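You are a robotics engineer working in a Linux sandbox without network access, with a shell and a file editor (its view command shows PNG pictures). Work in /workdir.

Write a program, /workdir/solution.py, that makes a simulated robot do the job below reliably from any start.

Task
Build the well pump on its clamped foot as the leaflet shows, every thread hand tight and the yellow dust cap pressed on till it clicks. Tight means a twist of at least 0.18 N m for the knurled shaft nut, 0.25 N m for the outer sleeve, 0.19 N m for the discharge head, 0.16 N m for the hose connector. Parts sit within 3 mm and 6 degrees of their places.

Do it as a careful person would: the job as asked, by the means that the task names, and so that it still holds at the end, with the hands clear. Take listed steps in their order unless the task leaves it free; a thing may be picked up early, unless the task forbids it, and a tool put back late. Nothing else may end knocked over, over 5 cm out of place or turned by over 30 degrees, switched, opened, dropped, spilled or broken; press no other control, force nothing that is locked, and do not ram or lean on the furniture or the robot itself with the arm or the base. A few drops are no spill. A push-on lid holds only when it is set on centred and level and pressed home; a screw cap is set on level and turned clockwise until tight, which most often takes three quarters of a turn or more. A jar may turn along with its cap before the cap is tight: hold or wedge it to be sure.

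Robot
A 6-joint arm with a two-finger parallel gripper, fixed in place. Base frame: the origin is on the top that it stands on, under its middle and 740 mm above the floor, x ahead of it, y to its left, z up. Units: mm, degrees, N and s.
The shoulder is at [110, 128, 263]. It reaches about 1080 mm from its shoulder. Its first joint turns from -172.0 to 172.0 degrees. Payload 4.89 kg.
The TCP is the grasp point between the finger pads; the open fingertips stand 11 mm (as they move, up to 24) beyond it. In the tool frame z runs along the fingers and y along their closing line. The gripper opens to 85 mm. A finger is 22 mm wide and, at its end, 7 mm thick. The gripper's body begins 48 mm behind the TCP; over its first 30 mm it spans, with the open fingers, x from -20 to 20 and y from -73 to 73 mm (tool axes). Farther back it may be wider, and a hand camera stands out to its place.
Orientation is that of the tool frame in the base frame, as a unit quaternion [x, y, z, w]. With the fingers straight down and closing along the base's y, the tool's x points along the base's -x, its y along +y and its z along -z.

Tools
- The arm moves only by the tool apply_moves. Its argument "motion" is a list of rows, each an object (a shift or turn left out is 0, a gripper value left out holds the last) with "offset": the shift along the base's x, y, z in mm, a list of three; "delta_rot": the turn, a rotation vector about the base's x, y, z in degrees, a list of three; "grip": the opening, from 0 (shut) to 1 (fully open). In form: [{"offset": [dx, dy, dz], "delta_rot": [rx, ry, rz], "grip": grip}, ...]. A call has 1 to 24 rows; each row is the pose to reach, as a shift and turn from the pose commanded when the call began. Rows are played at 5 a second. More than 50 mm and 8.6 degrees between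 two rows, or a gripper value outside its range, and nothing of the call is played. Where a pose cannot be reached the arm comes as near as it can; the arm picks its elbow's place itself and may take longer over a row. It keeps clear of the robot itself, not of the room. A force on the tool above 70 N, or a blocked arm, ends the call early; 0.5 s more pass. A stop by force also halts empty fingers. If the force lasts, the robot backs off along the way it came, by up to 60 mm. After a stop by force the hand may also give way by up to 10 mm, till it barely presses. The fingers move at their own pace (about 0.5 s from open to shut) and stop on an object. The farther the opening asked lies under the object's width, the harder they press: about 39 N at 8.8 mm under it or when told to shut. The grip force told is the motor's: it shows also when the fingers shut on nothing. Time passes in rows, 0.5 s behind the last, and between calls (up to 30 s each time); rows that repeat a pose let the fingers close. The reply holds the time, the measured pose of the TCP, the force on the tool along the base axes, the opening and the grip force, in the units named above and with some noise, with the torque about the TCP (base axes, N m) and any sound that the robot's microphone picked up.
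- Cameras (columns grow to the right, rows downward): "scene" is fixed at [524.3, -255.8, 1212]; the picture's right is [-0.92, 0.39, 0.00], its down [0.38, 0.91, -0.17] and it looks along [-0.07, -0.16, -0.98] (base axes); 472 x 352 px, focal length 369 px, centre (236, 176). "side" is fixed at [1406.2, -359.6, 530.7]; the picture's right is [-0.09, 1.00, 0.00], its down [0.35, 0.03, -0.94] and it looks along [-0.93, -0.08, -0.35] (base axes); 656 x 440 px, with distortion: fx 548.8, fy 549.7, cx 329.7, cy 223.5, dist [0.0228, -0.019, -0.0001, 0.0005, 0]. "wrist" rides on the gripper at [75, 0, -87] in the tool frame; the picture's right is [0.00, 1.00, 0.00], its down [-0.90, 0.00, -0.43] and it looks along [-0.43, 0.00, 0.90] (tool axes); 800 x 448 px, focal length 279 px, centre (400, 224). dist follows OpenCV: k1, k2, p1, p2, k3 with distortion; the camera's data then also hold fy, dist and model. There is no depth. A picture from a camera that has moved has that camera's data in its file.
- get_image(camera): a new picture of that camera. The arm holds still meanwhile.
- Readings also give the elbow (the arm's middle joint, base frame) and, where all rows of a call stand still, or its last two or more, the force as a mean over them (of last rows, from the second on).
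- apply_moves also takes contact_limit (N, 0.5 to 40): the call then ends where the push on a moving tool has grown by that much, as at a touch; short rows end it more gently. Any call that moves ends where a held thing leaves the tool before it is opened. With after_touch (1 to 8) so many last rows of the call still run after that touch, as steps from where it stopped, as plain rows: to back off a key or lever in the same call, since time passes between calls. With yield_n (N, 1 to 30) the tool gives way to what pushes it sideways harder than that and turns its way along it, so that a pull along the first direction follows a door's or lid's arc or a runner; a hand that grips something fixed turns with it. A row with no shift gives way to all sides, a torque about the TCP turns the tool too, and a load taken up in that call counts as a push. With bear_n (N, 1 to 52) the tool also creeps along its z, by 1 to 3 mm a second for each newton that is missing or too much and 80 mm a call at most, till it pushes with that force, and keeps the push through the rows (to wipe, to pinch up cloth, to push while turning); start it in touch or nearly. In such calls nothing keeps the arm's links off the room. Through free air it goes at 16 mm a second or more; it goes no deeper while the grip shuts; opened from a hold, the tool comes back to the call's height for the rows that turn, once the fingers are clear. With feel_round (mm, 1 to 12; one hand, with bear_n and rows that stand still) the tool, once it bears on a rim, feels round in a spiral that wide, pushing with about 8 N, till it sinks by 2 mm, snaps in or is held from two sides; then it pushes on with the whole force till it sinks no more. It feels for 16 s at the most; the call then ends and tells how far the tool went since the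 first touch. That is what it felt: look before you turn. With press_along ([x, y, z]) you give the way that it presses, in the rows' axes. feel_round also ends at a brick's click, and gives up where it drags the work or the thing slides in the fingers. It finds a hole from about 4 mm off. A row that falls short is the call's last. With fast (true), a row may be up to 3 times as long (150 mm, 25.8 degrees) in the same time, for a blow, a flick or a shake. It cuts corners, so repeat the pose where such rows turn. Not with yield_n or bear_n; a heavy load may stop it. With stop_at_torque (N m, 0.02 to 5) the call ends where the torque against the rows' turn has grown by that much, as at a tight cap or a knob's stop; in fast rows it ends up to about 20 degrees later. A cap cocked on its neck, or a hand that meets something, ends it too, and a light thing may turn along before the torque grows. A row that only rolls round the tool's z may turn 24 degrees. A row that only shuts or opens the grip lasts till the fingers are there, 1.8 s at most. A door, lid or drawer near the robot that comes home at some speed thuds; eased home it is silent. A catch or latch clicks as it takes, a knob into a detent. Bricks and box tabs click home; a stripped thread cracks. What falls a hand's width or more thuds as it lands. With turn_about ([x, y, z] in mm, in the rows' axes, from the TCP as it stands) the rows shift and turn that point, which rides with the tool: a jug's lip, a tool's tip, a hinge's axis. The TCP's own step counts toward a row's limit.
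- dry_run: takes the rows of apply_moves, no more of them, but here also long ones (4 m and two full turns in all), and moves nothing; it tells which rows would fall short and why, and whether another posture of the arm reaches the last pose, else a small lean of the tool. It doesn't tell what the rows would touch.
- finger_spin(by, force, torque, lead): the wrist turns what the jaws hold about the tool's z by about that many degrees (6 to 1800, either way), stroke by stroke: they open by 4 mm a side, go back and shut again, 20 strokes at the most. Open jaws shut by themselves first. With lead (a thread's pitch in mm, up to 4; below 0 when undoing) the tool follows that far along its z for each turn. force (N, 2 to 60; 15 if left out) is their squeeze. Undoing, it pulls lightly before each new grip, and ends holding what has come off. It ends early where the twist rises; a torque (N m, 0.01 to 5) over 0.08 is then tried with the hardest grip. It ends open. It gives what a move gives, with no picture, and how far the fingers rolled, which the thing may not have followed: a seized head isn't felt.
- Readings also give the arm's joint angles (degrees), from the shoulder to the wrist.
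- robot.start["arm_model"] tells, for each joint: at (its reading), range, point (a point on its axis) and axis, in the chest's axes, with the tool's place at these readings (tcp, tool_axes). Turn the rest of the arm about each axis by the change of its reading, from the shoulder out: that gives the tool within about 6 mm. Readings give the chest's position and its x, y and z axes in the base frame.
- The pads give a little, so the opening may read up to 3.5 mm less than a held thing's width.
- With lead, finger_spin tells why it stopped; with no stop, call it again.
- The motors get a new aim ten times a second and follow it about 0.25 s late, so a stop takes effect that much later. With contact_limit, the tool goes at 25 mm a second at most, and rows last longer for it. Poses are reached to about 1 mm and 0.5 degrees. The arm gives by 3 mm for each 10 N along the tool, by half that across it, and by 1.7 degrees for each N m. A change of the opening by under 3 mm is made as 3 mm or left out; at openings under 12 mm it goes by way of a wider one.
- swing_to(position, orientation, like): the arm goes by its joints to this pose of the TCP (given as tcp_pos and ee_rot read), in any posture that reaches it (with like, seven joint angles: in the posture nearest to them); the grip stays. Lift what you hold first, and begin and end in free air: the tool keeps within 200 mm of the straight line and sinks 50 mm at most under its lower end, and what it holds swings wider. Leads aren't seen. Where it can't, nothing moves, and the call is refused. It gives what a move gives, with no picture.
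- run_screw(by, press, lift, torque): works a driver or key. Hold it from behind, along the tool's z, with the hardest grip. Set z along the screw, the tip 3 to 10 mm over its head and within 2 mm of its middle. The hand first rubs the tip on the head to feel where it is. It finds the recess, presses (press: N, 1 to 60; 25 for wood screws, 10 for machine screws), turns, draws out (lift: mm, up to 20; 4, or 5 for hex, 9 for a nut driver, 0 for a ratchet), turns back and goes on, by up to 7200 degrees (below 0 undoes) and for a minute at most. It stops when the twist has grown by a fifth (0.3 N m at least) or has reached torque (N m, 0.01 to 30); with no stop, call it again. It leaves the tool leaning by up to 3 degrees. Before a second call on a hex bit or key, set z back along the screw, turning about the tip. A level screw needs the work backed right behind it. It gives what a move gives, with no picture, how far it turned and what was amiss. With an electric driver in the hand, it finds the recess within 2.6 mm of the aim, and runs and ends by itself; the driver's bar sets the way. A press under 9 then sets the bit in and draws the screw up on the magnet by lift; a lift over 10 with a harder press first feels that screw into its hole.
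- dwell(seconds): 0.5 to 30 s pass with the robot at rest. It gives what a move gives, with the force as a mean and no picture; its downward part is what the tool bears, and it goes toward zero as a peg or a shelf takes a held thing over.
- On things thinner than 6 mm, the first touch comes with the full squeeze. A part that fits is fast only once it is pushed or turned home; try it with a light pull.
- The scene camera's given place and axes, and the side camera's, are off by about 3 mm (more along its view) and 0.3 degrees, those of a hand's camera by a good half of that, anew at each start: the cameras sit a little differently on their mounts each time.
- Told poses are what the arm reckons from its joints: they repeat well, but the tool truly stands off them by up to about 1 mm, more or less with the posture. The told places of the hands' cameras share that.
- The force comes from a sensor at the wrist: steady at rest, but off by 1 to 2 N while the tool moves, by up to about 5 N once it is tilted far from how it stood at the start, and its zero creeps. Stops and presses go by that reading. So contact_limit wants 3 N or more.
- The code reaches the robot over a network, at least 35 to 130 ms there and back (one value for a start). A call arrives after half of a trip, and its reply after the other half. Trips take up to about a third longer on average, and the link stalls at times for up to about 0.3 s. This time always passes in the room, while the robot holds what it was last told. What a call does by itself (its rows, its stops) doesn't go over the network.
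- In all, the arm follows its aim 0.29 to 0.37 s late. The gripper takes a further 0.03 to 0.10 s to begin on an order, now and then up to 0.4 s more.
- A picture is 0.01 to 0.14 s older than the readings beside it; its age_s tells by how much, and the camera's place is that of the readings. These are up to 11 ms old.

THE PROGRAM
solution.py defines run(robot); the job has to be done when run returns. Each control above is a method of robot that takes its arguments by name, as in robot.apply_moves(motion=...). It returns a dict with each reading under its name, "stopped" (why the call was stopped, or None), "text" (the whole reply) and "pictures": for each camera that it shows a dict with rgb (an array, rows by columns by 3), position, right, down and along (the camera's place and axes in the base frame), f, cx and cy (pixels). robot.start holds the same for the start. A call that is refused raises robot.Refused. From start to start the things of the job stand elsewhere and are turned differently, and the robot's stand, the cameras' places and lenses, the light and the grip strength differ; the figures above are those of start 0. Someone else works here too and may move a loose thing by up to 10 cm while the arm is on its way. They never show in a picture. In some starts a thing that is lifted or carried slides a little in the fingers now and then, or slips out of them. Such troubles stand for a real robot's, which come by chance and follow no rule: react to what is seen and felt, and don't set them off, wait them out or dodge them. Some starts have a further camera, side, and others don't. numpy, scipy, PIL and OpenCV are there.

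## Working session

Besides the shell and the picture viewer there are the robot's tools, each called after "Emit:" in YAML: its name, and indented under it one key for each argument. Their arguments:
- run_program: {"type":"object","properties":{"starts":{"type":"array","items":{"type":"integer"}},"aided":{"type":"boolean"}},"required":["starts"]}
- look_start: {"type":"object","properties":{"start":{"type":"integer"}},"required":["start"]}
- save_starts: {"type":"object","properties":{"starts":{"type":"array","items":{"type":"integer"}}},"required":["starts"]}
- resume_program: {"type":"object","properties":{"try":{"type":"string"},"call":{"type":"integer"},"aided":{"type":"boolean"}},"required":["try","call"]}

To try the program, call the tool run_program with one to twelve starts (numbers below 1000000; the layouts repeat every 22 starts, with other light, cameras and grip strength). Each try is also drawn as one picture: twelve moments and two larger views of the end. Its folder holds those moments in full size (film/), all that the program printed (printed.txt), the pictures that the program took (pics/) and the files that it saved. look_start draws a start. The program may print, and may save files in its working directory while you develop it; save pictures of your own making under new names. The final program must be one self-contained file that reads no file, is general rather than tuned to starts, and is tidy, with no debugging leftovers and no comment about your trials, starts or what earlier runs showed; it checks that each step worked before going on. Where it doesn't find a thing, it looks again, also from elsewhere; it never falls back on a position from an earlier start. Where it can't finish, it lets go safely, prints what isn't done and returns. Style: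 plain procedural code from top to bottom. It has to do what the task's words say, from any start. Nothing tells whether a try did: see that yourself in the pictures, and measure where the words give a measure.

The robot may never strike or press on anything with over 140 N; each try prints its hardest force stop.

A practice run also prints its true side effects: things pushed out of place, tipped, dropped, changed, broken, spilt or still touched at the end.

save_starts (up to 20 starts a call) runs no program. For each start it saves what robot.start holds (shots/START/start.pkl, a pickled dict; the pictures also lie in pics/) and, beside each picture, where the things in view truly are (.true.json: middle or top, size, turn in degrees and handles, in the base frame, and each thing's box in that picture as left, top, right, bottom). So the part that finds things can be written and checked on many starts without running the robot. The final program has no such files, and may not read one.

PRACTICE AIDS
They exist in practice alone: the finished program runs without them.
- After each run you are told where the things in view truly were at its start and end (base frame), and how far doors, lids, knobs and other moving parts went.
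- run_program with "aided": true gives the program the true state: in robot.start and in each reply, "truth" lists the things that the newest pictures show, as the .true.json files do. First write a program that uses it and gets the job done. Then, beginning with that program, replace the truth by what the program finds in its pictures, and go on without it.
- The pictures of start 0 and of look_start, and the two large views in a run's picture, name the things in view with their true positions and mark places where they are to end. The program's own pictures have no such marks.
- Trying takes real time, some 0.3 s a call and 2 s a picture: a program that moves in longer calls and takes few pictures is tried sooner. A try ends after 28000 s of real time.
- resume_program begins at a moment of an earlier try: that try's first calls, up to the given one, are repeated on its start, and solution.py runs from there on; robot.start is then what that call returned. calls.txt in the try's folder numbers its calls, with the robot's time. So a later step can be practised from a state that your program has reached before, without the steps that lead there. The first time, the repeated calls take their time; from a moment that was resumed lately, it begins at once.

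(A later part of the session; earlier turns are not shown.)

```bash
cd /workdir && sed -n 961,1420p solution.py
```

```text
        if other is not part and other.settled and plain and not hidden(cell, view, other) and not is_there(view, other):
            cell.doubt = True
    return share > 0.35


def hidden(cell, view, part):
    """Whether something may stand between the camera and a part."""
    sight = ball_row(middle_of(part), view.camera[0], part.kind.outline[0][0])
    return clearance(sight[sight[:, 2] > 45], all_solids(cell, part)) < 5


def open_cell(robot):
    """All that is known before the arm moves."""
    cell = SimpleNamespace(robot=robot, held=None, foot=None, parts=[], steps=list(STEPS), dropped=set(), missed=[], scenery=[],
                           doubt=False, wrong_way_up=False, clicks=0, pump=[(36, 0, 22), (26, 0, 55), (5.8, 0, 137), (4, 0, 152)],
                           camera_error=(np.zeros(3), np.eye(3)))
    note(cell, robot.start)
    cell.aim = cell.tool
    cell.mount = compose(inverse(cell.tool), as_view(robot.start["pictures"]["wrist"]).told)
    return cell


def look_round(cell):
    """Lift the hand over everything, swing it toward the parts and look to both sides for the leaflet."""
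    views = [as_view(cell.robot.start["pictures"][camera]) for camera in ("scene", "wrist")]
    things = loose_things(views[0])
    play(cell, [raised(cell.aim, height) for height in np.linspace(cell.aim[0][2], 520, 10)], 85)
    for _ in range(6):
        toward = bearing(np.median(things, axis=0) - SHOULDER) if len(things) > 2 else bearing(cell.aim[0] - SHOULDER) + 25
        swing = turn(UP * wrap(toward - bearing(cell.aim[0] - SHOULDER)))
        play(cell, swing_between(cell.aim, (SHOULDER + swing @ (cell.aim[0] - SHOULDER), swing @ cell.aim[1])))
        for roll in (-90, 90):
            left = roll - cell.reply["joint angles"][-1]
            angles = np.linspace(0, left, 2 + int(abs(left) / 8))
            play(cell, [(cell.aim[0], cell.aim[1] @ turn(UP * angle)) for angle in angles])
            views.append(snap(cell))
        views.append(as_view(cell.robot.get_image(camera="scene")["pictures"]["scene"]))
        things = max(things, loose_things(views[-1]), key=len)
        if len(things) > 2:
            cell.middle = np.median(things, axis=0)
            cell.leaflet = find_leaflet(views, cell.middle)
            cell.scenery = scenery_at(cell.leaflet)
            return
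    raise Unfinished("no parts show on the bench")


# ---------------------------------------------------------------- parts that have fallen

def bulk_of(kind):
    """The radius of the ball round a part's middle that holds it."""
    return np.hypot(max(radius for radius, low, high in kind.outline), kind.height / 2)


def bench_only(view):
    """A picture with all that lies beyond the mat's edges painted over."""
    mat = ndimage.binary_opening(tints(view)["mat"] > 0.6, iterations=4)
    inside = np.zeros(mat.shape, np.uint8)
    if mat.any():
        cv2.fillConvexPoly(inside, cv2.convexHull(cv2.findNonZero(mat.astype(np.uint8))), 1)
    rgb = np.where(inside[..., None], view.rgb, MAT_COLOUR).astype(np.float32)
    return SimpleNamespace(rgb=rgb, camera=view.camera, focal=view.focal, centre=view.centre)


def close_up(view, middle, reach):
    """What a picture shows within this reach of a place, as a small picture of its own."""
    zoom = 70 * np.linalg.norm(middle - view.camera[0]) / (reach * view.focal[0])
    shift = 70 - zoom * project(view, middle)
    warp = np.column_stack([np.eye(2) * zoom, shift])
    return SimpleNamespace(rgb=cv2.warpAffine(view.rgb, warp, (141, 141), borderValue=tuple(MAT_COLOUR)),
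                           open=cv2.warpAffine(view.open.astype(np.float32), warp, (141, 141)) > 0.5,
                           camera=view.camera, focal=view.focal * zoom, centre=view.centre * zoom + shift)


def patch_of(view, kind):
    """The pixels that have a kind's colour, in light or in shade, and those that they surround."""
    shaded = np.maximum(tints(view)[kind.colour], colours(1.7 * view.rgb)[kind.colour])
    near = ndimage.binary_dilation(shaded > 0.4, iterations=8) & (tints(view)["mat"] < 0.5) & (tints(view)["steel"] < 0.5)
    return ndimage.binary_fill_holes((shaded > 0.4) | near)


def hulls_of(outline):
    return [np.vstack([circles(low, radius), circles(high, radius)]) for radius, low, high in outline]


def cover_of(view, hulls, pose):
    """The pixels that a thing in this pose covers."""
    mask = np.zeros(view.rgb.shape[:2], np.uint8)
    for ends in hulls:
        pixels = np.clip(project(view, pose[0] + ends @ pose[1].T), -2000, 2000)
        cv2.fillConvexPoly(mask, cv2.convexHull((pixels * 16).astype(np.int32)), 1, shift=4)
    return mask > 0


def leaflet_cover(cell, view):
    """The pixels that the leaflet and its stand cover."""
    half, tall = LEAFLET_SIZE
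    sheet = grid(np.linspace(-half - 8, half + 8, 24), (0,), np.linspace(5, tall + 12, 18)) @ turn([-LEAFLET_LEAN, 0, 0]).T
    points = np.vstack([sheet, sheet * [1, 1, 0]])
    ahead = (cell.leaflet[0] + points @ cell.leaflet[1].T - view.camera[0]) @ view.camera[1][:, 2] > 20
    return cover_of(view, [points[ahead]] if ahead.any() else [], cell.leaflet)


def open_to_view(cell, view, part):
    """The pixels that show neither the leaflet, nor the pump, nor any other part, nor the bare plate of the foot."""
    things = [(hulls_of(other.kind.outline), other.pose) for other in cell.parts if other is not part]
    covered = np.any([cover_of(view, *thing) for thing in things + [(hulls_of(cell.pump), cell.foot)]], axis=0)
    plate = cover_of(view, [grid((-62, 62), (-47, 47), (0, 10)), grid((-54, 54), (-14, 14), (10, 23))], cell.foot) & ~covered
    if plate.any() and part.kind.colour != "steel":
        shades = np.log(view.rgb + 10)
        unlike = np.linalg.norm(shades - np.median(shades[plate], axis=0), axis=2) > 0.5
        plate &= ~ndimage.binary_opening(unlike, iterations=2)
    return ~(covered | plate | leaflet_cover(cell, view))


def fit_outline(cell, views, part):
    """The pose near a part's rough one in which it covers its colour in all these views, and how well it does."""
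    kind, rough, hulls = part.kind, middle_of(part), hulls_of(part.kind.outline)
    spots = rough * [1, 1, 0] + grid(np.arange(-36, 37, 3), np.arange(-36, 37, 3), np.arange(5, 15 + bulk_of(kind), 3))
    depths = 0
    for view in views:
        view.open = open_to_view(cell, view, part)
        wide = close_up(view, rough, 1.3 * bulk_of(kind) + 50)
        depth = ndimage.distance_transform_edt(patch_of(wide, kind) & wide.open)
        depths += sample(wide, np.sqrt(depth).astype(np.float32), spots)
    middle = spots[np.argmax(depths - np.linalg.norm(spots - rough, axis=1) / 30)]
    views = [close_up(view, middle, 1.5 * bulk_of(kind) + 8) for view in views]
    worths = [np.where(patch_of(view, kind), 0.1 + 0.9 * tints(view)[kind.colour], -0.3 - 0.4 * tints(view)["mat"])
              * view.open for view in views]

    def pose_of(guess, axes):
        axes = axes @ turn([4 * guess[3], 4 * guess[4], 0])
        place = (middle + guess[:3] - axes[:, 2] * kind.height / 2) * [1, 1, 0]
        return place + UP * (abs(guess[2]) - np.min(np.vstack(hulls) @ axes[2])), axes

    def cost(guess, axes):
        pose = pose_of(guess, axes)
        covered = sum(worth[cover_of(view, hulls, pose)].sum() for view, worth in zip(views, worths))
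        return -covered * (1 + 0.02 * (abs(pose[1][2, 2]) > 0.999) - 0.005 * abs(guess[2]))

    fits = [(0, np.zeros(5), turn(heading(yaw) * tilt))
            for tilt in range(0, 181, 30) for yaw in range(0, 360, 30 if tilt % 180 else 360)]
    for count, tries, stride in ((len(fits), 70, 5), (12, 250, 3)):
        results = [(minimize(cost, guess, (axes,), "Nelder-Mead",
                             options=dict(maxfev=tries, initial_simplex=guess + stride * np.eye(6, 5, -1))), axes)
                   for _, guess, axes in fits[:count]]
        fits = sorted([(result.fun, result.x, axes) for result, axes in results], key=lambda fit: fit[0])
    pose, matches = pose_of(*fits[0][1:]), []
    for view, worth in zip(views, worths):
        cover = cover_of(view, hulls, pose)
        near = ndimage.binary_dilation(cover, iterations=10)
        matches.append(np.sum(cover & (worth > 0)) / max(1, np.sum(cover & (worth < 0) | near & (worth > 0))))
    return pose, np.median(matches)


def end_for_end(part):
    return compose(part.pose, (UP * part.kind.height, turn([180, 0, 0])))


def lay_level(cell, part):
    """Take a part that seems to be only a little tilted as resting on its end, unless something props it up."""
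    tilt, level = tilt_of(part), standing_at(*middle_of(part)[:2])
    if abs(tilt - 90) > 50 and clearance(moved_balls(part_balls(part.kind), level), all_solids(cell, part)) > 0:
        part.pose = level
        if tilt > 90:
            part.pose = end_for_end(part)


def hub_is_sunk(views, spider):
    """Whether a level spider shows its underside, where the hub lies below the rim: slanting views shift the two apart."""
    depths = []
    for view in views:
        rim = seek_rim(view, standing_at(*middle_of(spider)[:2]), SPIDER.rim)[0]
        sight = rim[0] + UP * SPIDER.height - view.camera[0]
        slant = sight * [1, 1, 0] / sight[2]
        if np.linalg.norm(slant) > 0.3:
            hub = fit_rim(view, rim, (SPIDER.height, 12.3, -1))[0]
            depths.append((hub[0] - rim[0]) @ slant / (slant @ slant))
    return len(depths) > 0 and np.median(depths) > 1.6


def taken_the_wrong_way(views, part):
    """Whether the look of its ends, which its outline can't tell apart, shows a part's pose to be end for end."""
    if part.kind is SPIDER and is_flat(part):
        return hub_is_sunk(views, part) != (tilt_of(part) > 90)
    if isinstance(part.kind.ends, str):
        return part.kind.ends == "alike" and tilt_of(part) > 90
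    inner, outer, strong, on_upper = part.kind.ends
    across = np.arange(-outer, outer + 0.1, 0.5)
    points, strengths = grid(across, across, (0,)), []
    ring = np.abs(np.linalg.norm(points, axis=1) - (inner + outer) / 2) <= (outer - inner) / 2
    for place, axes in (end_for_end(part), part.pose):
        facing = [unit(place - view.camera[0]) @ axes[:, 2] for view in views]
        view = views[np.argmax(facing)]
        shades = np.log(sample(view, view.rgb, place + points @ axes.T).mean(axis=1) + 10).reshape(len(across), -1)
        pattern = 2 * ndimage.gaussian_gradient_magnitude(shades, 1.5).ravel()[ring].mean()
        strengths.append(pattern if max(facing) > 0.3 else strong)
    return (strengths[0] > strengths[1]) != on_upper


def views_round(cell, part):
    """Pictures of a part from above, and slanting ones from three sides."""
    middle, height = middle_of(part), 200 + 2 * bulk_of(part.kind)
    views = [look_from(cell, middle * [1, 1, 0] + UP * (height + 20), range(0, 360, 15), (-25, -10))]
    for side in range(0, 360, 120):
        for way in (side, side + 40, side - 40):
            place = middle * [1, 1, 0] + (heading(way) * 0.65 + UP) * height
            sight = ball_row(middle, place, 15)
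            if clearance(sight[sight[:, 2] > 60], fixed_solids(cell)) > 5:
                views.append(look_from(cell, place, range(way - 90, way + 91, 15), (-35, -25, -45)))
                if views[-1] is not None:
                    break
    return [bench_only(view) for view in views if view is not None]


def examine(cell, part):
    """Fix the pose of a part that may lie any way up. False if it isn't there."""
    for _ in range(2):
        before, views = middle_of(part), views_round(cell, part)
        if len(views) < 2:
            return False
        part.pose, match = fit_outline(cell, views, part)
        if match < 0.3 or np.linalg.norm((middle_of(part) - before)[:2]) < 30:
            break
    lay_level(cell, part)
    if taken_the_wrong_way(views, part):
        part.pose = end_for_end(part)
    middle = middle_of(part)
    if lowest_of(part) < 3 and tilt_of(part) < 7:
        part.pose, part.settled = standing_at(*middle[:2]), True
    elif lowest_of(part) < 5 and abs(tilt_of(part) - 90) < 12 and part.kind is SLEEVE:
        part.pose, part.settled = part_at(part.kind, (*middle[:2], bearing(part.pose[1][:, 2]))).pose, True
    return match > 0.55


def search_for(cell, kind):
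    """Examine the patches of a kind's colour that the last survey left unexplained. True if one is such a part."""
    part, views = SimpleNamespace(kind=kind), [bench_only(view) for view in cell.views]
    for view in views:
        unexplained = ndimage.binary_erosion(open_to_view(cell, view, part), iterations=2) * tints(view)[kind.colour]
        view.tints = {"own": unexplained, "other": 1 - unexplained}
    places, height = bench_places(cell, 5), 0.55 * bulk_of(kind)
    for solid in ROBOT_STAND + cell.scenery:
        places = places[distance_to(places + UP * 5, solid) > 4]
    marks = [("own", circles(height, 0.2 * height, 0.5 * height)), ("other", circles(height, 2 * height + 10))]
    for score, spot in sightings(views, marks, places, 4):
        part.pose, part.settled = standing_at(*spot), False
        if score > 0.55 and examine(cell, part):
            cell.parts.append(part)
            return True
    return False


# ---------------------------------------------------------------- choosing a grasp

ALL_YAWS = range(0, 360, 10)


def grasp_pose(part, yaw, lean, slide=0, short=0):
    """The tool's pose for gripping a part, and the part's width there.

    The grasp may slide from its usual place and, on a part that doesn't stand, stop short of the usual depth.
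    """
    axes = hand_rotation(yaw, lean)
    if stands(part):
        width, low = part.kind.grip
        side = 1 if lean <= 0 else -1
        corner = part.pose[0] + UP * low + heading(yaw) * (slide + side * 11 * np.cos(np.radians(2 * lean)))
        return (corner - axes @ [-11 * side, 0, fingertip(width)], axes), width
    width, along, depth = part.kind.side_grip
    centre = part.pose[0] + part.pose[1][:, 2] * (along + slide)
    if askew(part, axes):
        spread = (moved_balls(part_balls(part.kind), part.pose)[:, :3] - middle_of(part)) @ axes[:, 1]
        width = min(85, np.ptp(spread))
        centre = middle_of(part) + heading(yaw) * slide + axes[:, 1] * (spread.max() + spread.min()) / 2
    tips = centre + axes[:, 2] * depth
    tips[2] = max(tips[2], max(0, lowest_of(part)) + 1.5 + 11 * abs(axes[2, 0]))
    return (tips - axes[:, 2] * (fingertip(width) + short), axes), width


def askew(part, axes):
    """Whether the fingers, turned like this, shut on a part other than across its axis."""
    return abs(part.pose[1][:, 2] @ axes[:, 1]) > 0.4


def fouls_itself(part, pose):
    """Whether the long sleeve would meet the gripper's body before the fingers are round it."""
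    balls = hand_balls(72)
    return part.kind is SLEEVE and clearance(moved_balls(balls[balls[:, 3] > 5], pose), part_solids(part)) < 4


def grasp_options(cell, part, leans, yaws, slides=(0,), spare=14, least=3):
    """The grasps of a part that have the least room asked and haven't just failed, best first."""
    solids, options = all_solids(cell, part), []
    for lean, yaw, slide, short in grid(leans, yaws, slides, (0,) if part.settled else (0, 4, 8)):
        pose, width = grasp_pose(part, yaw, lean, slide, short)
        balls = hand_balls(min(85, width + spare))
        if width > 77 or room_at(pose, balls, solids) < least or fouls_itself(part, pose):
            continue
        if any(len(line_between(pose, missed, 8, 4)) == 1 for missed in cell.missed[-3:]):
            continue
        for back in (UP, -pose[1][:, 2]):
            above = shifted(pose, back * 45 / back[2] ** 0.5)
            rooms = [room_at(step, balls, solids) for step in [above] + line_between(above, pose, 12, 8)]
            if min(rooms) >= least and rooms[0] >= 3:
                score = min(*rooms, 20) - abs(arm_joints(pose)[5]) / 40 - abs(lean - leans[0]) / 3 - abs(slide) / 5 - 3 * short
                narrowest = min(part.kind.side_grip[0], part.kind.height) if askew(part, pose[1]) else width
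                options.append(SimpleNamespace(pose=pose, above=above, width=width, narrowest=narrowest, yaw=yaw, lean=lean,
                                               gap=min(85, width + spare), score=score))
                break
    return sorted(options, key=lambda option: -option.score)


def moving_grasps(cell, part, rooms):
    """Grasps that serve only to move a part elsewhere.

    Where the plain ones are few, those are added that are off its middle, barely open and from any side, with each of
    these rooms in turn; a room below zero uses up the margins that the solids have.
    """
    top, leans = bearing(part.pose[1][:, 2]), sorted(range(-45, 46, 5), key=abs)
    cramped = (0, -10, 10, -15, 15, -20, 20, -30, 30, -45, 45), ALL_YAWS, (0, -7, 7)
    if stands(part):
        grasps = grasp_options(cell, part, (-10, 0, -20, 15, -30, 30, -45, 45), ALL_YAWS)
    elif part.kind is SLEEVE:
        grasps = grasp_options(cell, part, leans, (top, top + 180), (0, -20, -42, 20))
        cramped = leans, (top, top + 180), (0, -20, -42, 20, -55, 35)
    else:
        grasps = grasp_options(cell, part, leans, range(0, 360, 20) if is_flat(part) else (top, top + 180))
    for least in rooms:
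        if len(grasps) < 4:
            grasps += grasp_options(cell, part, *cramped, spare=8, least=least)
    return grasps


def way_out(cell):
    """Poses that lift the part just gripped: straight up, or first a little aside where something overhangs it."""
    solids, balls = all_solids(cell), carried_balls(cell.gap, cell.held)

    def way(aside):
        low, high = shifted(cell.aim, UP * 7), shifted(cell.aim, aside + UP * 50)
        return ([low] + line_between(low, shifted(low, aside), 10, 8) if aside.any() else []) + line_between(
            shifted(low, aside), high, 15, 8)

    def merit(aside):
        rooms = [min(room_at(pose, balls, solids), 8) for pose in way(aside)]
        return min(rooms[-3:]) + 0.5 * min(rooms) - np.linalg.norm(aside) / 20

    asides = [np.zeros(3)] + [heading(angle) * length for length in (15, 30, 45) for angle in range(0, 360, 30)]
    return way(asides[0] if merit(asides[0]) > 8 else max(asides, key=merit))


# ---------------------------------------------------------------- picking up and putting down

def held_pose(cell):
    return compose(cell.tool, cell.held.in_hand)


def tool_for(part, pose):
    return compose(pose, inverse(part.in_hand))


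def holding(cell):
    return cell.held is not None and abs(cell.gap - cell.held.width) < 4


def approach(cell, grasps):
    """Bring the open hand over the best of these grasps that the arm gets to, and give that grasp; None if there is none."""
    for grasp in grasps[:10]:
        if travel(cell, grasp.above, grasp.gap, [grasp.pose]):
            return grasp
        cell.missed.append(grasp.pose)
    return None


def pick_up(cell, part, grasp):
    """From over a grasp, grip the part and lift it a little. False if that failed."""
    if grasp is None:
        return False
    if feel_toward(cell, grasp.pose, 6):
        set_gap(cell, max(0, grasp.narrowest - 12))
        if grasp.narrowest - 3.5 < cell.gap < grasp.width + 3.5 and (not stands(part) or note_grip(cell, part, grasp)):
            part.in_hand = compose(inverse(cell.tool), part.pose)
            part.width, part.open_gap, part.lean = cell.gap, grasp.gap, grasp.lean
            cell.held = part
            play(cell, way_out(cell))
            return holding(cell)
        set_gap(cell, grasp.gap)
    cell.missed.append(grasp.pose)
    glide(cell, grasp.above, step=20)
    return False


def note_grip(cell, part, grasp):
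    """See how an upright part sits in the shut fingers. False if it doesn't show there."""
    view = snap(cell)
    seen, share = fit_rim(view, part.pose, part.kind.rim)
    shift, closing = seen[0] - part.pose[0], cell.tool[1][:, 1]
    if grasp.lean > -15:
        shift = closing * (shift @ closing)
    yaw = corner_bearing(view, seen[0] + UP * 10, 5.6) if part.kind is IMPELLER else 0
    part.pose = standing_at(*(part.pose[0] + shift)[:2], yaw)
    return share > 0.2


def release(cell):
    part, cell.held = cell.held, None
    set_gap(cell, part.open_gap)


def room_for(cell, poses):
    """How well the hand can bring the held part to all these poses and open there; under 1 if it can't."""
    part, solids, out = cell.held, all_solids(cell), overhang_of(cell.held)
    tools = [tool_for(part, pose) for pose in poses]
    room = min(room_at(tool, hand_balls(part.open_gap), solids) for tool in tools)
    if out.any():
        room = min(room, clearance(moved_balls(part_balls(part.kind), shifted(poses[0], 0.8 * tools[0][1] @ out)), solids))
    return room if room < 1 else min(room, 15) + 12 - abs(arm_joints(tools[0])[5]) / 15


def free_places(cell, part):
    """Bare places on the mat within easy reach, the roomiest first."""
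    places, on_mat = cell.mat
    room = np.min([distance_to(places + UP * z, solid) for solid in all_solids(cell, part) for z in (10, 120)], axis=0)
    merit = np.minimum(room, 170) + 400 * on_mat - np.abs(np.linalg.norm((places - SHOULDER)[:, :2], axis=1) - 540) / 6
    merit -= np.linalg.norm(places - cell.foot[0], axis=1) / 8 + 3 * np.maximum(0, np.abs(bearing((places - SHOULDER).T)) - 70)
    return places[np.argsort(-merit)][:12]


def way_down(part, pose):
    """The tool's last poses as it sets a part down. One that may hang is laid flat on an arc that trails its far end."""
    tool = tool_for(part, pose)
    out, radius = tool[1] @ overhang_of(part), part.kind.outline[0][0]
    if not out.any():
        return [tool]
    pivot = 1.25 * out - UP * radius
    return [shifted(tool, pivot - turn(unit(np.cross(UP, out)) * angle) @ pivot) for angle in range(70, -1, -5)]


def put_down(cell, poses_at):
    """Set the held part on a bare place, in the best of the poses that poses_at gives for that place."""
    part = cell.held
    for place in free_places(cell, part):
        merit, pose = max([(room_for(cell, (pose, shifted(pose, UP * 40))), pose) for pose in poses_at(place)],
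                          key=lambda entry: entry[0], default=(0, None))
        way = way_down(part, pose) if merit > 4 else None
        if way and travel(cell, shifted(way[0], UP * 30), then=way) and play(cell, way[:-1], contact_limit=15):
            feel_toward(cell, shifted(way[-1], -UP * 12), 5)
            part.pose = pose
            part.settled = part.settled and (stands(part) or part.kind is SLEEVE)
            release(cell)
            back = -cell.aim[1][:, 2] if cell.aim[1][2, 2] > -0.75 else UP
            glide(cell, shifted(cell.aim, back * 50), step=20)
            return True
        if not holding(cell):
            return False
    return False


def resting_poses(part, place, lean):
    """The poses in which a held part touches the mat at this place, with the hand at this lean."""
    poses = []
```

```bash
cd /workdir && sed -n 1421,1876p solution.py
```

```text
    for yaw in range(0, 360, 15):
        axes = hand_rotation(yaw, lean) @ part.in_hand[1]
        lowest = np.min(part_balls(part.kind)[:, :3] @ axes[2])
        poses.append((place - axes[:, 2] * [1, 1, 0] * part.kind.height / 2 - UP * lowest, axes))
    return poses


def tilt_to_lose(part):
    """How far to turn a part toward upright at one go: all the way, or till it lies if the hand can't lean that much."""
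    tilt = tilt_of(part)
    return tilt if tilt <= part.kind.steepest + 66 else tilt - 105


def raising_grasps(cell, part, yaws):
    """Grasps of a lying or fallen part from its upper end, with which the hand can turn it toward upright."""
    tilt = tilt_to_lose(part)
    leans = [lean for lean in range(-70, 36, 5) if lean <= part.kind.steepest - tilt + 1]
    return grasp_options(cell, part, sorted(leans, key=lambda lean: abs(lean + tilt / 2))[:7], yaws)


def handy_poses(cell, poses):
    """Those of the held part's poses from which it can be stood up best."""
    trials = [SimpleNamespace(kind=cell.held.kind, pose=pose, settled=True) for pose in poses]
    if stands(trials[0]):
        return poses
    merits = [max([grasp.score for grasp in raising_grasps(cell, trial, (bearing(trial.pose[1][:, 2]),))], default=-20)
              for trial in trials]
    return [pose for pose, merit in zip(poses, merits) if merit > max(max(merits) - 6, -20)]


def put_back(cell):
    """Set the held part down on the mat the way up that it was."""
    part = cell.held
    return (put_down(cell, lambda place: handy_poses(cell, resting_poses(part, place, part.lean)))
            or holding(cell) and put_down(cell, lambda place: resting_poses(part, place, part.lean)))


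def put_upright(cell):
    """Set the held part down as nearly upright as the hand can; a flat part falls the rest of the way."""
    part = cell.held
    upright = wrap(np.degrees(np.arctan2(-part.in_hand[1][0, 2], -part.in_hand[1][2, 2])) - 90) + 90
    ideal = upright - tilt_of(part) + tilt_to_lose(part)
    leans = [ideal] if part.kind is SLEEVE else sorted({min(ideal, lean) for lean in (60, 55, 50, 45)}, reverse=True)
    return any(holding(cell) and put_down(cell, lambda place: resting_poses(part, place, lean)) for lean in leans)


def move_aside(cell, part):
    """Take a part with any grasp that has room and set it down on a bare place."""
    return pick_up(cell, part, approach(cell, moving_grasps(cell, part, (3, -1, -6)))) and put_back(cell)


def stand_up(cell, part):
    """Turn a lying or fallen part toward upright, or first lay it where the hand can get at its upper end."""
    yaws = ALL_YAWS if is_flat(part) else (bearing(part.pose[1][:, 2]),)
    grasp = approach(cell, raising_grasps(cell, part, yaws)) if part.settled or part.kind is not SLEEVE else None
    if grasp is None:
        return move_aside(cell, part)
    cell.wrong_way_up = False
    return pick_up(cell, part, grasp) and put_upright(cell)


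def will_be_boxed_in(cell, part):
    """Whether the pump, grown as it will have by a part's turn, leaves the hand no good room to grip it."""
    before = cell.steps[:[step.kind.name for step in cell.steps].index(part.kind.name)]
    grown = [section for step in before for section in sections_of(step)]
    if np.linalg.norm((middle_of(part) - cell.foot[0])[:2]) > 260 or not grown:
        return False
    solids = fixed_solids(cell) + [cylinder(cell.foot, *section) for section in grown]
    top = bearing(part.pose[1][:, 2])
    for lean, yaw in grid((0, -15, 15, -30, 30, -45, 45), ALL_YAWS if is_flat(part) else (top, top + 180)):
        pose, width = grasp_pose(part, yaw, lean)
        if all(room_at(shifted(pose, UP * lift), hand_balls(width + 14), solids) > 6 for lift in (0, 45, 150)):
            return False
    return True


def make_room(cell):
    """Move those parts away from the pump that could no longer be got at later, the big ones first. False if that failed."""
    for part in sorted(cell.parts, key=lambda part: -bulk_of(part.kind)):
        if will_be_boxed_in(cell, part) and moving_grasps(cell, part, (-6,)):
            if not (inspect(cell, part, []) if part.settled else examine(cell, part)):
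                return False
            grasp = approach(cell, moving_grasps(cell, part, (3, -1)))
            if grasp is not None and not (pick_up(cell, part, grasp) and put_back(cell)):
                return False
    return True


def fetch(cell, step):
    """Pick up a part for this step, held as the step needs it. False if things aren't as they were last seen."""
    for _ in range(8):
        if not any(part.kind is step.kind for part in cell.parts) and not (cell.surveyed and search_for(cell, step.kind)):
            return False
        parts = sorted([part for part in cell.parts if part.kind is step.kind],
                       key=lambda part: np.linalg.norm(part.pose[0] - cell.foot[0]))
        choices = ((part, grasp_options(cell, part, step.leans, ALL_YAWS)) for part in parts if stands(part))
        part, grasps = next((choice for choice in choices if choice[1]), (parts[0], []))
        if not part.settled and not examine(cell, part):
            forget(cell, part)
            continue
        if part.settled and not inspect(cell, part, [grasp.yaw for grasp in grasps[:1]]):
            return False
        if cell.doubt and not cell.surveyed:
            return False
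        if cell.wrong_way_up and stands(part):
            part.pose, part.settled = end_for_end(part), False
        if not stands(part):
            if not stand_up(cell, part):
                return False
            continue
        yaws = [grasp.yaw for grasp in grasps[:1]]
        grasp = (approach(cell, grasp_options(cell, part, step.leans, yaws))
                 or approach(cell, grasp_options(cell, part, step.leans, ALL_YAWS)))
        if grasp is not None:
            return pick_up(cell, part, grasp)
        if not move_aside(cell, part):
            return False
    return False


# ---------------------------------------------------------------- fitting the parts

def pump_top(cell):
    return max(stretch[2] for stretch in cell.pump)


def on_axis(cell, height, axes):
    return cell.foot[0] + UP * height, axes


def bring_over(cell, step):
    """Hold the part over the pump, on its axis. False if it didn't get there."""
    part, hover = cell.held, pump_top(cell) + 16
    part.aim = max([cell.foot[1] @ turn(UP * spin) for spin in range(0, 360, 60 if step.kind is IMPELLER else 15)],
                   key=lambda axes: room_for(cell, [on_axis(cell, height, axes) for height in (step.seat, hover)]))
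    goal = tool_for(part, on_axis(cell, hover, part.aim))
    return travel(cell, goal) and glide(cell, goal) and holding(cell)


def lower_to(cell, height, limit, slack):
    """Lower the held part to about this height, feeling round for the way in where it catches."""
    for _ in range(4):
        before = held_pose(cell)[0][2]
        feel_toward(cell, shifted(cell.aim, UP * (height - 4 - compose(cell.aim, cell.held.in_hand)[0][2])), limit)
        if holding(cell) and held_pose(cell)[0][2] > height + slack:
            play(cell, [cell.aim] * 2, bear_n=8, feel_round=2.5, press_along=[0, 0, -1])
        if not holding(cell) or held_pose(cell)[0][2] < height + slack or before - held_pose(cell)[0][2] < 1:
            break
    return holding(cell) and held_pose(cell)[0][2] < height + slack


def rise(cell, margin=18):
    """Go straight up till the fingertips, and what they hold, are above the pump."""
    for _ in range(3):
        balls = moved_balls(carried_balls(cell.gap, cell.held), cell.aim)
        lacking = pump_top(cell) + margin - np.min(balls[:, 2] - balls[:, 3])
        if glide(cell, shifted(cell.aim, UP * max(0, lacking)), step=25):
            return


def leave_on_pump(cell, step):
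    forget(cell, cell.held)
    release(cell)
    cell.pump = cell.pump + sections_of(step)


def strike_from_pump(cell, part):
    cell.pump = cell.pump[:-len(part.kind.outline)]


def reach_for(cell, part, height):
    """Bring the open fingers round a part that is on the pump with its lower end at this height."""
    goal = tool_for(part, on_axis(cell, height, part.aim))
    if np.linalg.norm(goal[0] - cell.aim[0]) > 12 or abs(cell.gap - part.open_gap) > 12:
        rise(cell)
        glide(cell, shifted(goal, UP * (cell.aim[0][2] - goal[0][2])), part.open_gap)
        feel_toward(cell, goal, 8)
    else:
        glide(cell, goal, part.open_gap)


def take_back(cell, part):
    """Grip the part between the fingers, which didn't sit right, to lift it off the pump again."""
    set_gap(cell, max(0, part.width - 12))
    cell.held = part
    if not holding(cell):
        cell.held = None
        raise Unfinished(f"the {part.kind.name} doesn't sit right and can't be taken off")
    strike_from_pump(cell, part)
    cell.parts.append(part)


def feel_top(cell, step, margin=18):
    """How far above its due height the fingertips, on either side of the pump's axis, meet the part fitted last."""
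    lean = -30 if step.leans is ASLANT else 0
    axes = hand_rotation(bearing(cell.aim[1][:, 1]) - 90, lean)
    tips = axes @ [-11 if lean else 0, 0, fingertip(step.feeler)]
    cell.due = cell.foot[0] + UP * (step.seat + step.kind.height) - tips, axes
    rise(cell, margin)
    glide(cell, shifted(cell.due, UP * (pump_top(cell) + margin - step.seat - step.kind.height)), step.feeler, step=20)
    feel_toward(cell, shifted(cell.due, -UP * 5), 4)
    return proud(cell)


def proud(cell):
    return cell.tool[0][2] - cell.due[0][2]


def press(cell, most):
    """Push straight down, step by step, up to this force or till something clicks in."""
    clicks = cell.clicks
    for _ in range(70):
        if cell.force[2] > most or cell.clicks > clicks:
            break
        play(cell, [shifted(cell.aim, -UP * np.clip((most - cell.force[2]) / 15, 0.8, 2.5))])


def set_on(cell, step):
    """Bring the held part down onto the pump as far as it goes, and let go of it there. False if it isn't on."""
    cell.clicks = 0
    arrived = bring_over(cell, step)
    if not (arrived and lower_to(cell, step.entered, step.push, step.slack)):
        may_be_threaded = arrived and step.finish is screw_home and held_pose(cell)[0][2] < step.entered + 12
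        return (may_be_threaded or not holding(cell)) and over_pump(cell) and sits_as_set_on(cell, step)
    if step.finish is press_home:
        feel_toward(cell, shifted(cell.aim, UP * (step.seat - 3 - held_pose(cell)[0][2])), 25)
        cell.foot = shifted(cell.foot, np.clip(held_pose(cell)[0] - cell.foot[0], -1.5, 1.5) * [0.35, 0.35, 0])
    leave_on_pump(cell, step)
    return True


def over_pump(cell):
    return cell.foot is not None and np.linalg.norm((cell.tool[0] - cell.foot[0])[:2]) < 60


def sits_as_set_on(cell, step):
    """Let go of a part that slid in the fingers or out of them over the pump, and feel whether it sits right all the same."""
    part = cell.held
    leave_on_pump(cell, step)
    height = step.seat + feel_top(cell, step, 22 + part.kind.height)
    if height < step.seat - (1.2 if step.kind is CAP else 3.3):
        cell.dropped.add(part.kind.name)
        strike_from_pump(cell, part)
        return False
    if height > step.entered + step.slack:
        reach_for(cell, part, height)
        take_back(cell, part)
        return False
    return True


def press_home(cell, step, part):
    """Press a part that is tight on the shaft to its seat with the fingertips. One that stays proud is taken off."""
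    feel_top(cell, step)
    press(cell, 35)
    if proud(cell) > 0.6:
        press(cell, 55)
    height = step.seat + proud(cell)
    if height < step.seat + 1.5:
        return True
    reach_for(cell, part, height)
    take_back(cell, part)
    return False


def twist_reading(cell, count):
    """The mean clockwise twist that the hand gives, as the wrist reads it."""
    readings = []
    for _ in range(count):
        readings.append(cell.reply["ft_torque"][2])
        note(cell, cell.robot.dwell(seconds=0.5))
    return np.mean(readings)


def tighten(cell, width, twist):
    """Grip hard and turn clockwise, degree by degree, up to this twist or till the fingers slip. Gives the twist reached."""
    open_gap, zero = cell.gap, twist_reading(cell, 8)
    set_gap(cell, max(0, width - 14))
    readings = []
    while len(readings) < 40 and sum(readings[-3:]) < 3 * twist and max(readings, default=0) < twist + 0.2:
        play(cell, [(cell.aim[0], turn(-UP * (0.6 if len(readings) < 3 else 1.3)) @ cell.aim[1])])
        readings.append(cell.reply["ft_torque"][2] - zero)
    reached = np.mean(readings[-15:]) if len(readings) == 40 else max(np.mean(readings[-3:]), readings[-1] - 0.15)
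    set_gap(cell, open_gap)
    return reached


def spin(cell, by, **options):
    """Turn what the fingers are round, stroke by stroke. Gives how many turns they rolled."""
    note(cell, cell.robot.finger_spin(by=by, **options))
    cell.aim = cell.tool
    return abs(cell.reply.get("fingers rolled", by)) / 360


def run_down(cell, step, part, height):
    """Spin a threaded part down from this height till it resists."""
    left = (height - step.seat) / step.pitch
    while left > -1.5:
        reach_for(cell, part, step.seat + max(0, left) * step.pitch)
        left -= max(0.2, spin(cell, 360 if left < 2 else 720, lead=step.pitch, torque=step.spin, force=15))
        if cell.reply["stopped"]:
            break
    reach_for(cell, part, step.seat + max(0, left) * step.pitch)


def misses_thread(cell, step, part):
    """Whether a part whose ends look alike has slid to its seat unturned. If so, it is taken off to be turned over."""
    height = step.seat + feel_top(cell, step)
    if height > step.seat + 2:
        return False
    reach_for(cell, part, height)
    take_back(cell, part)
    cell.wrong_way_up = True
    return True


def screw_home(cell, step, part):
    """Run a threaded part down and make it hand tight. One that jams is undone and taken off."""
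    height = step.entered
    if step.kind.ends == "alike" and step.kind.name in cell.dropped and misses_thread(cell, step, part):
        return False
    for _ in range(3):
        run_down(cell, step, part, height)
        on_flats = step.kind is CONNECTOR and go_to_flats(cell, step)
        tight = tighten(cell, 32 if on_flats else part.width, step.twist) >= step.least + 0.015
        height = step.seat + feel_top(cell, step)
        if tight and height < step.seat + 2.2:
            return True
        if tight:
            break
    reach_for(cell, part, height)
    spin(cell, -min(1800, 360 * (max(0, step.entered - height) / step.pitch + 1)), lead=-step.pitch, force=40)
    take_back(cell, part)
    return False


def go_to_flats(cell, step):
    """Bring the open fingers beside two flats of the connector's hexagon. False if they stay at its barb."""
    barb, gap, yaw = cell.aim, cell.gap, bearing(cell.aim[1][:, 1]) - 90
    rise(cell)
    view = look_from(cell, cell.foot[0] + UP * (pump_top(cell) + 160), (yaw, yaw - 30, yaw + 30), (-25, -10))
    grip = barb
    if view is not None:
        corner = corner_bearing(view, cell.foot[0] + UP * (step.seat + 20), 17.3, (1, 0, -1))
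        grip, gap = (cell.foot[0] + UP * (step.seat + 11 + fingertip(32)), hand_rotation(yaw + wrap(corner - yaw, 60))), 52
    if travel(cell, shifted(grip, UP * 50), gap):
        feel_toward(cell, grip, 8)
    return view is not None


def snap_home(cell, step, part):
    """Press the cap on till it clicks. If it doesn't, it is taken off."""
    feel_top(cell, step)
    press(cell, 25 if cell.clicks else 56)
    height = step.seat + proud(cell)
    if cell.clicks and height < step.seat + 2:
        return True
    reach_for(cell, part, height)
    take_back(cell, part)
    return False


# ---------------------------------------------------------------- the job

def step_for(kind, seat, leans, feeler, finish=None, **more):
    """One step of the leaflet.

    seat: the height of the fitted part's lower end; entered, slack: how low it goes freely, and how much may lack
    leans: how the hand may lean as it carries the part; push: the force that counts as touching down
    feeler: the opening at which the fingertips meet the part's top; finish: what brings it home once it is set on
    pitch, spin: its thread, and the twist that ends running it down; twist, least: the twist aimed at and the one asked
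    """
    usual = dict(entered=seat, slack={None: 2, press_home: 6, screw_home: 4.5, snap_home: 2}[finish], push=6)
    return SimpleNamespace(kind=kind, seat=seat, leans=leans, feeler=feeler, finish=finish, **{**usual, **more})


ASLANT, STRAIGHT = (-25, -35, -45), (0,)
STAGES = [(step_for(IMPELLER, 57 + 17 * stage, ASLANT, 20, press_home, entered=128, push=12),
           step_for(BOWL, 54 + 17 * stage, ASLANT, 36)) for stage in range(4)]
STEPS = [step_for(RING, 22, ASLANT, 56),
         *[step for stage in STAGES for step in stage],
         step_for(SPIDER, 122, ASLANT, 44),
         step_for(BUSH, 124.5, ASLANT, 13, press_home, entered=129, push=10),
         step_for(NUT, 142, STRAIGHT, 12, screw_home, entered=150.5, pitch=1.25, spin=0.2, twist=0.27, least=0.18),
         step_for(SLEEVE, 44, STRAIGHT, 50, screw_home, entered=50, pitch=1.5, spin=0.35, twist=0.4, least=0.25),
         step_for(HEAD, 158.7, STRAIGHT, 28, screw_home, entered=163, push=8, pitch=1.5, spin=0.25, twist=0.3, least=0.19),
         step_for(POPPET, 173.5, STRAIGHT, 0, push=12),
         step_for(CONNECTOR, 186, STRAIGHT, 12, screw_home, entered=191, pitch=1.5, spin=0.15, twist=0.29, least=0.16),
         step_for(CAP, 214.5, STRAIGHT, 0, snap_home, entered=216)]


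def fit(cell, step):
    """Fit the held part. False if it isn't in its place."""
    part = cell.held
    return set_on(cell, step) and (step.finish is None or step.finish(cell, step, part))


def clear_hand(cell):
    """After something didn't work: lift the hand and set down what it holds. True if all parts' places are still known."""
    if holding(cell) and over_pump(cell):
        rise(cell)
    if holding(cell) and put_back(cell):
        return True
    if holding(cell):
        raise Unfinished(f"there is no place to set the {cell.held.kind.name} down")
    if cell.held is not None:
        cell.dropped.add(cell.held.kind.name)
        forget(cell, cell.held)
        release(cell)
    if over_pump(cell):
        rise(cell)
    set_gap(cell, 85)
    return False


def carry_out(cell, step):
    cell.surveyed = False
    for attempt in range(10):
        cell.doubt = False
        if (attempt > 0 or make_room(cell)) and fetch(cell, step) and fit(cell, step):
            rise(cell)
            return
        if attempt >= 2:
            cell.dropped.add(step.kind.name)
        if not clear_hand(cell):
            take_stock(cell, widely=attempt >= 3)
            cell.surveyed = True
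    raise Unfinished(f"the {step.kind.name} couldn't be fitted")


def stand_clear(cell):
    """Let go, on the bench if something is still held, and lift the hand away."""
    if holding(cell) and over_pump(cell):
        rise(cell)
        glide(cell, shifted(cell.aim, unit((SHOULDER - cell.aim[0]) * [1, 1, 0]) * 150))
    if holding(cell) and not put_back(cell):
        feel_toward(cell, shifted(cell.aim, -UP * cell.aim[0][2]), 5)
    cell.held = None
    set_gap(cell, min(85, cell.gap + 14))
    if over_pump(cell):
        rise(cell)
    glide(cell, raised(cell.aim, 400))


def run(robot):
    cell = open_cell(robot)
    try:
        look_round(cell)
        take_stock(cell)
        while cell.steps:
            carry_out(cell, cell.steps[0])
            cell.steps.pop(0)
        print("The pump is built.")
    except (Unfinished, robot.Refused, ValueError) as reason:
        print(f"Stopped: {reason}. Not fitted:", ", ".join(step.kind.name for step in cell.steps))
    stand_clear(cell)
```

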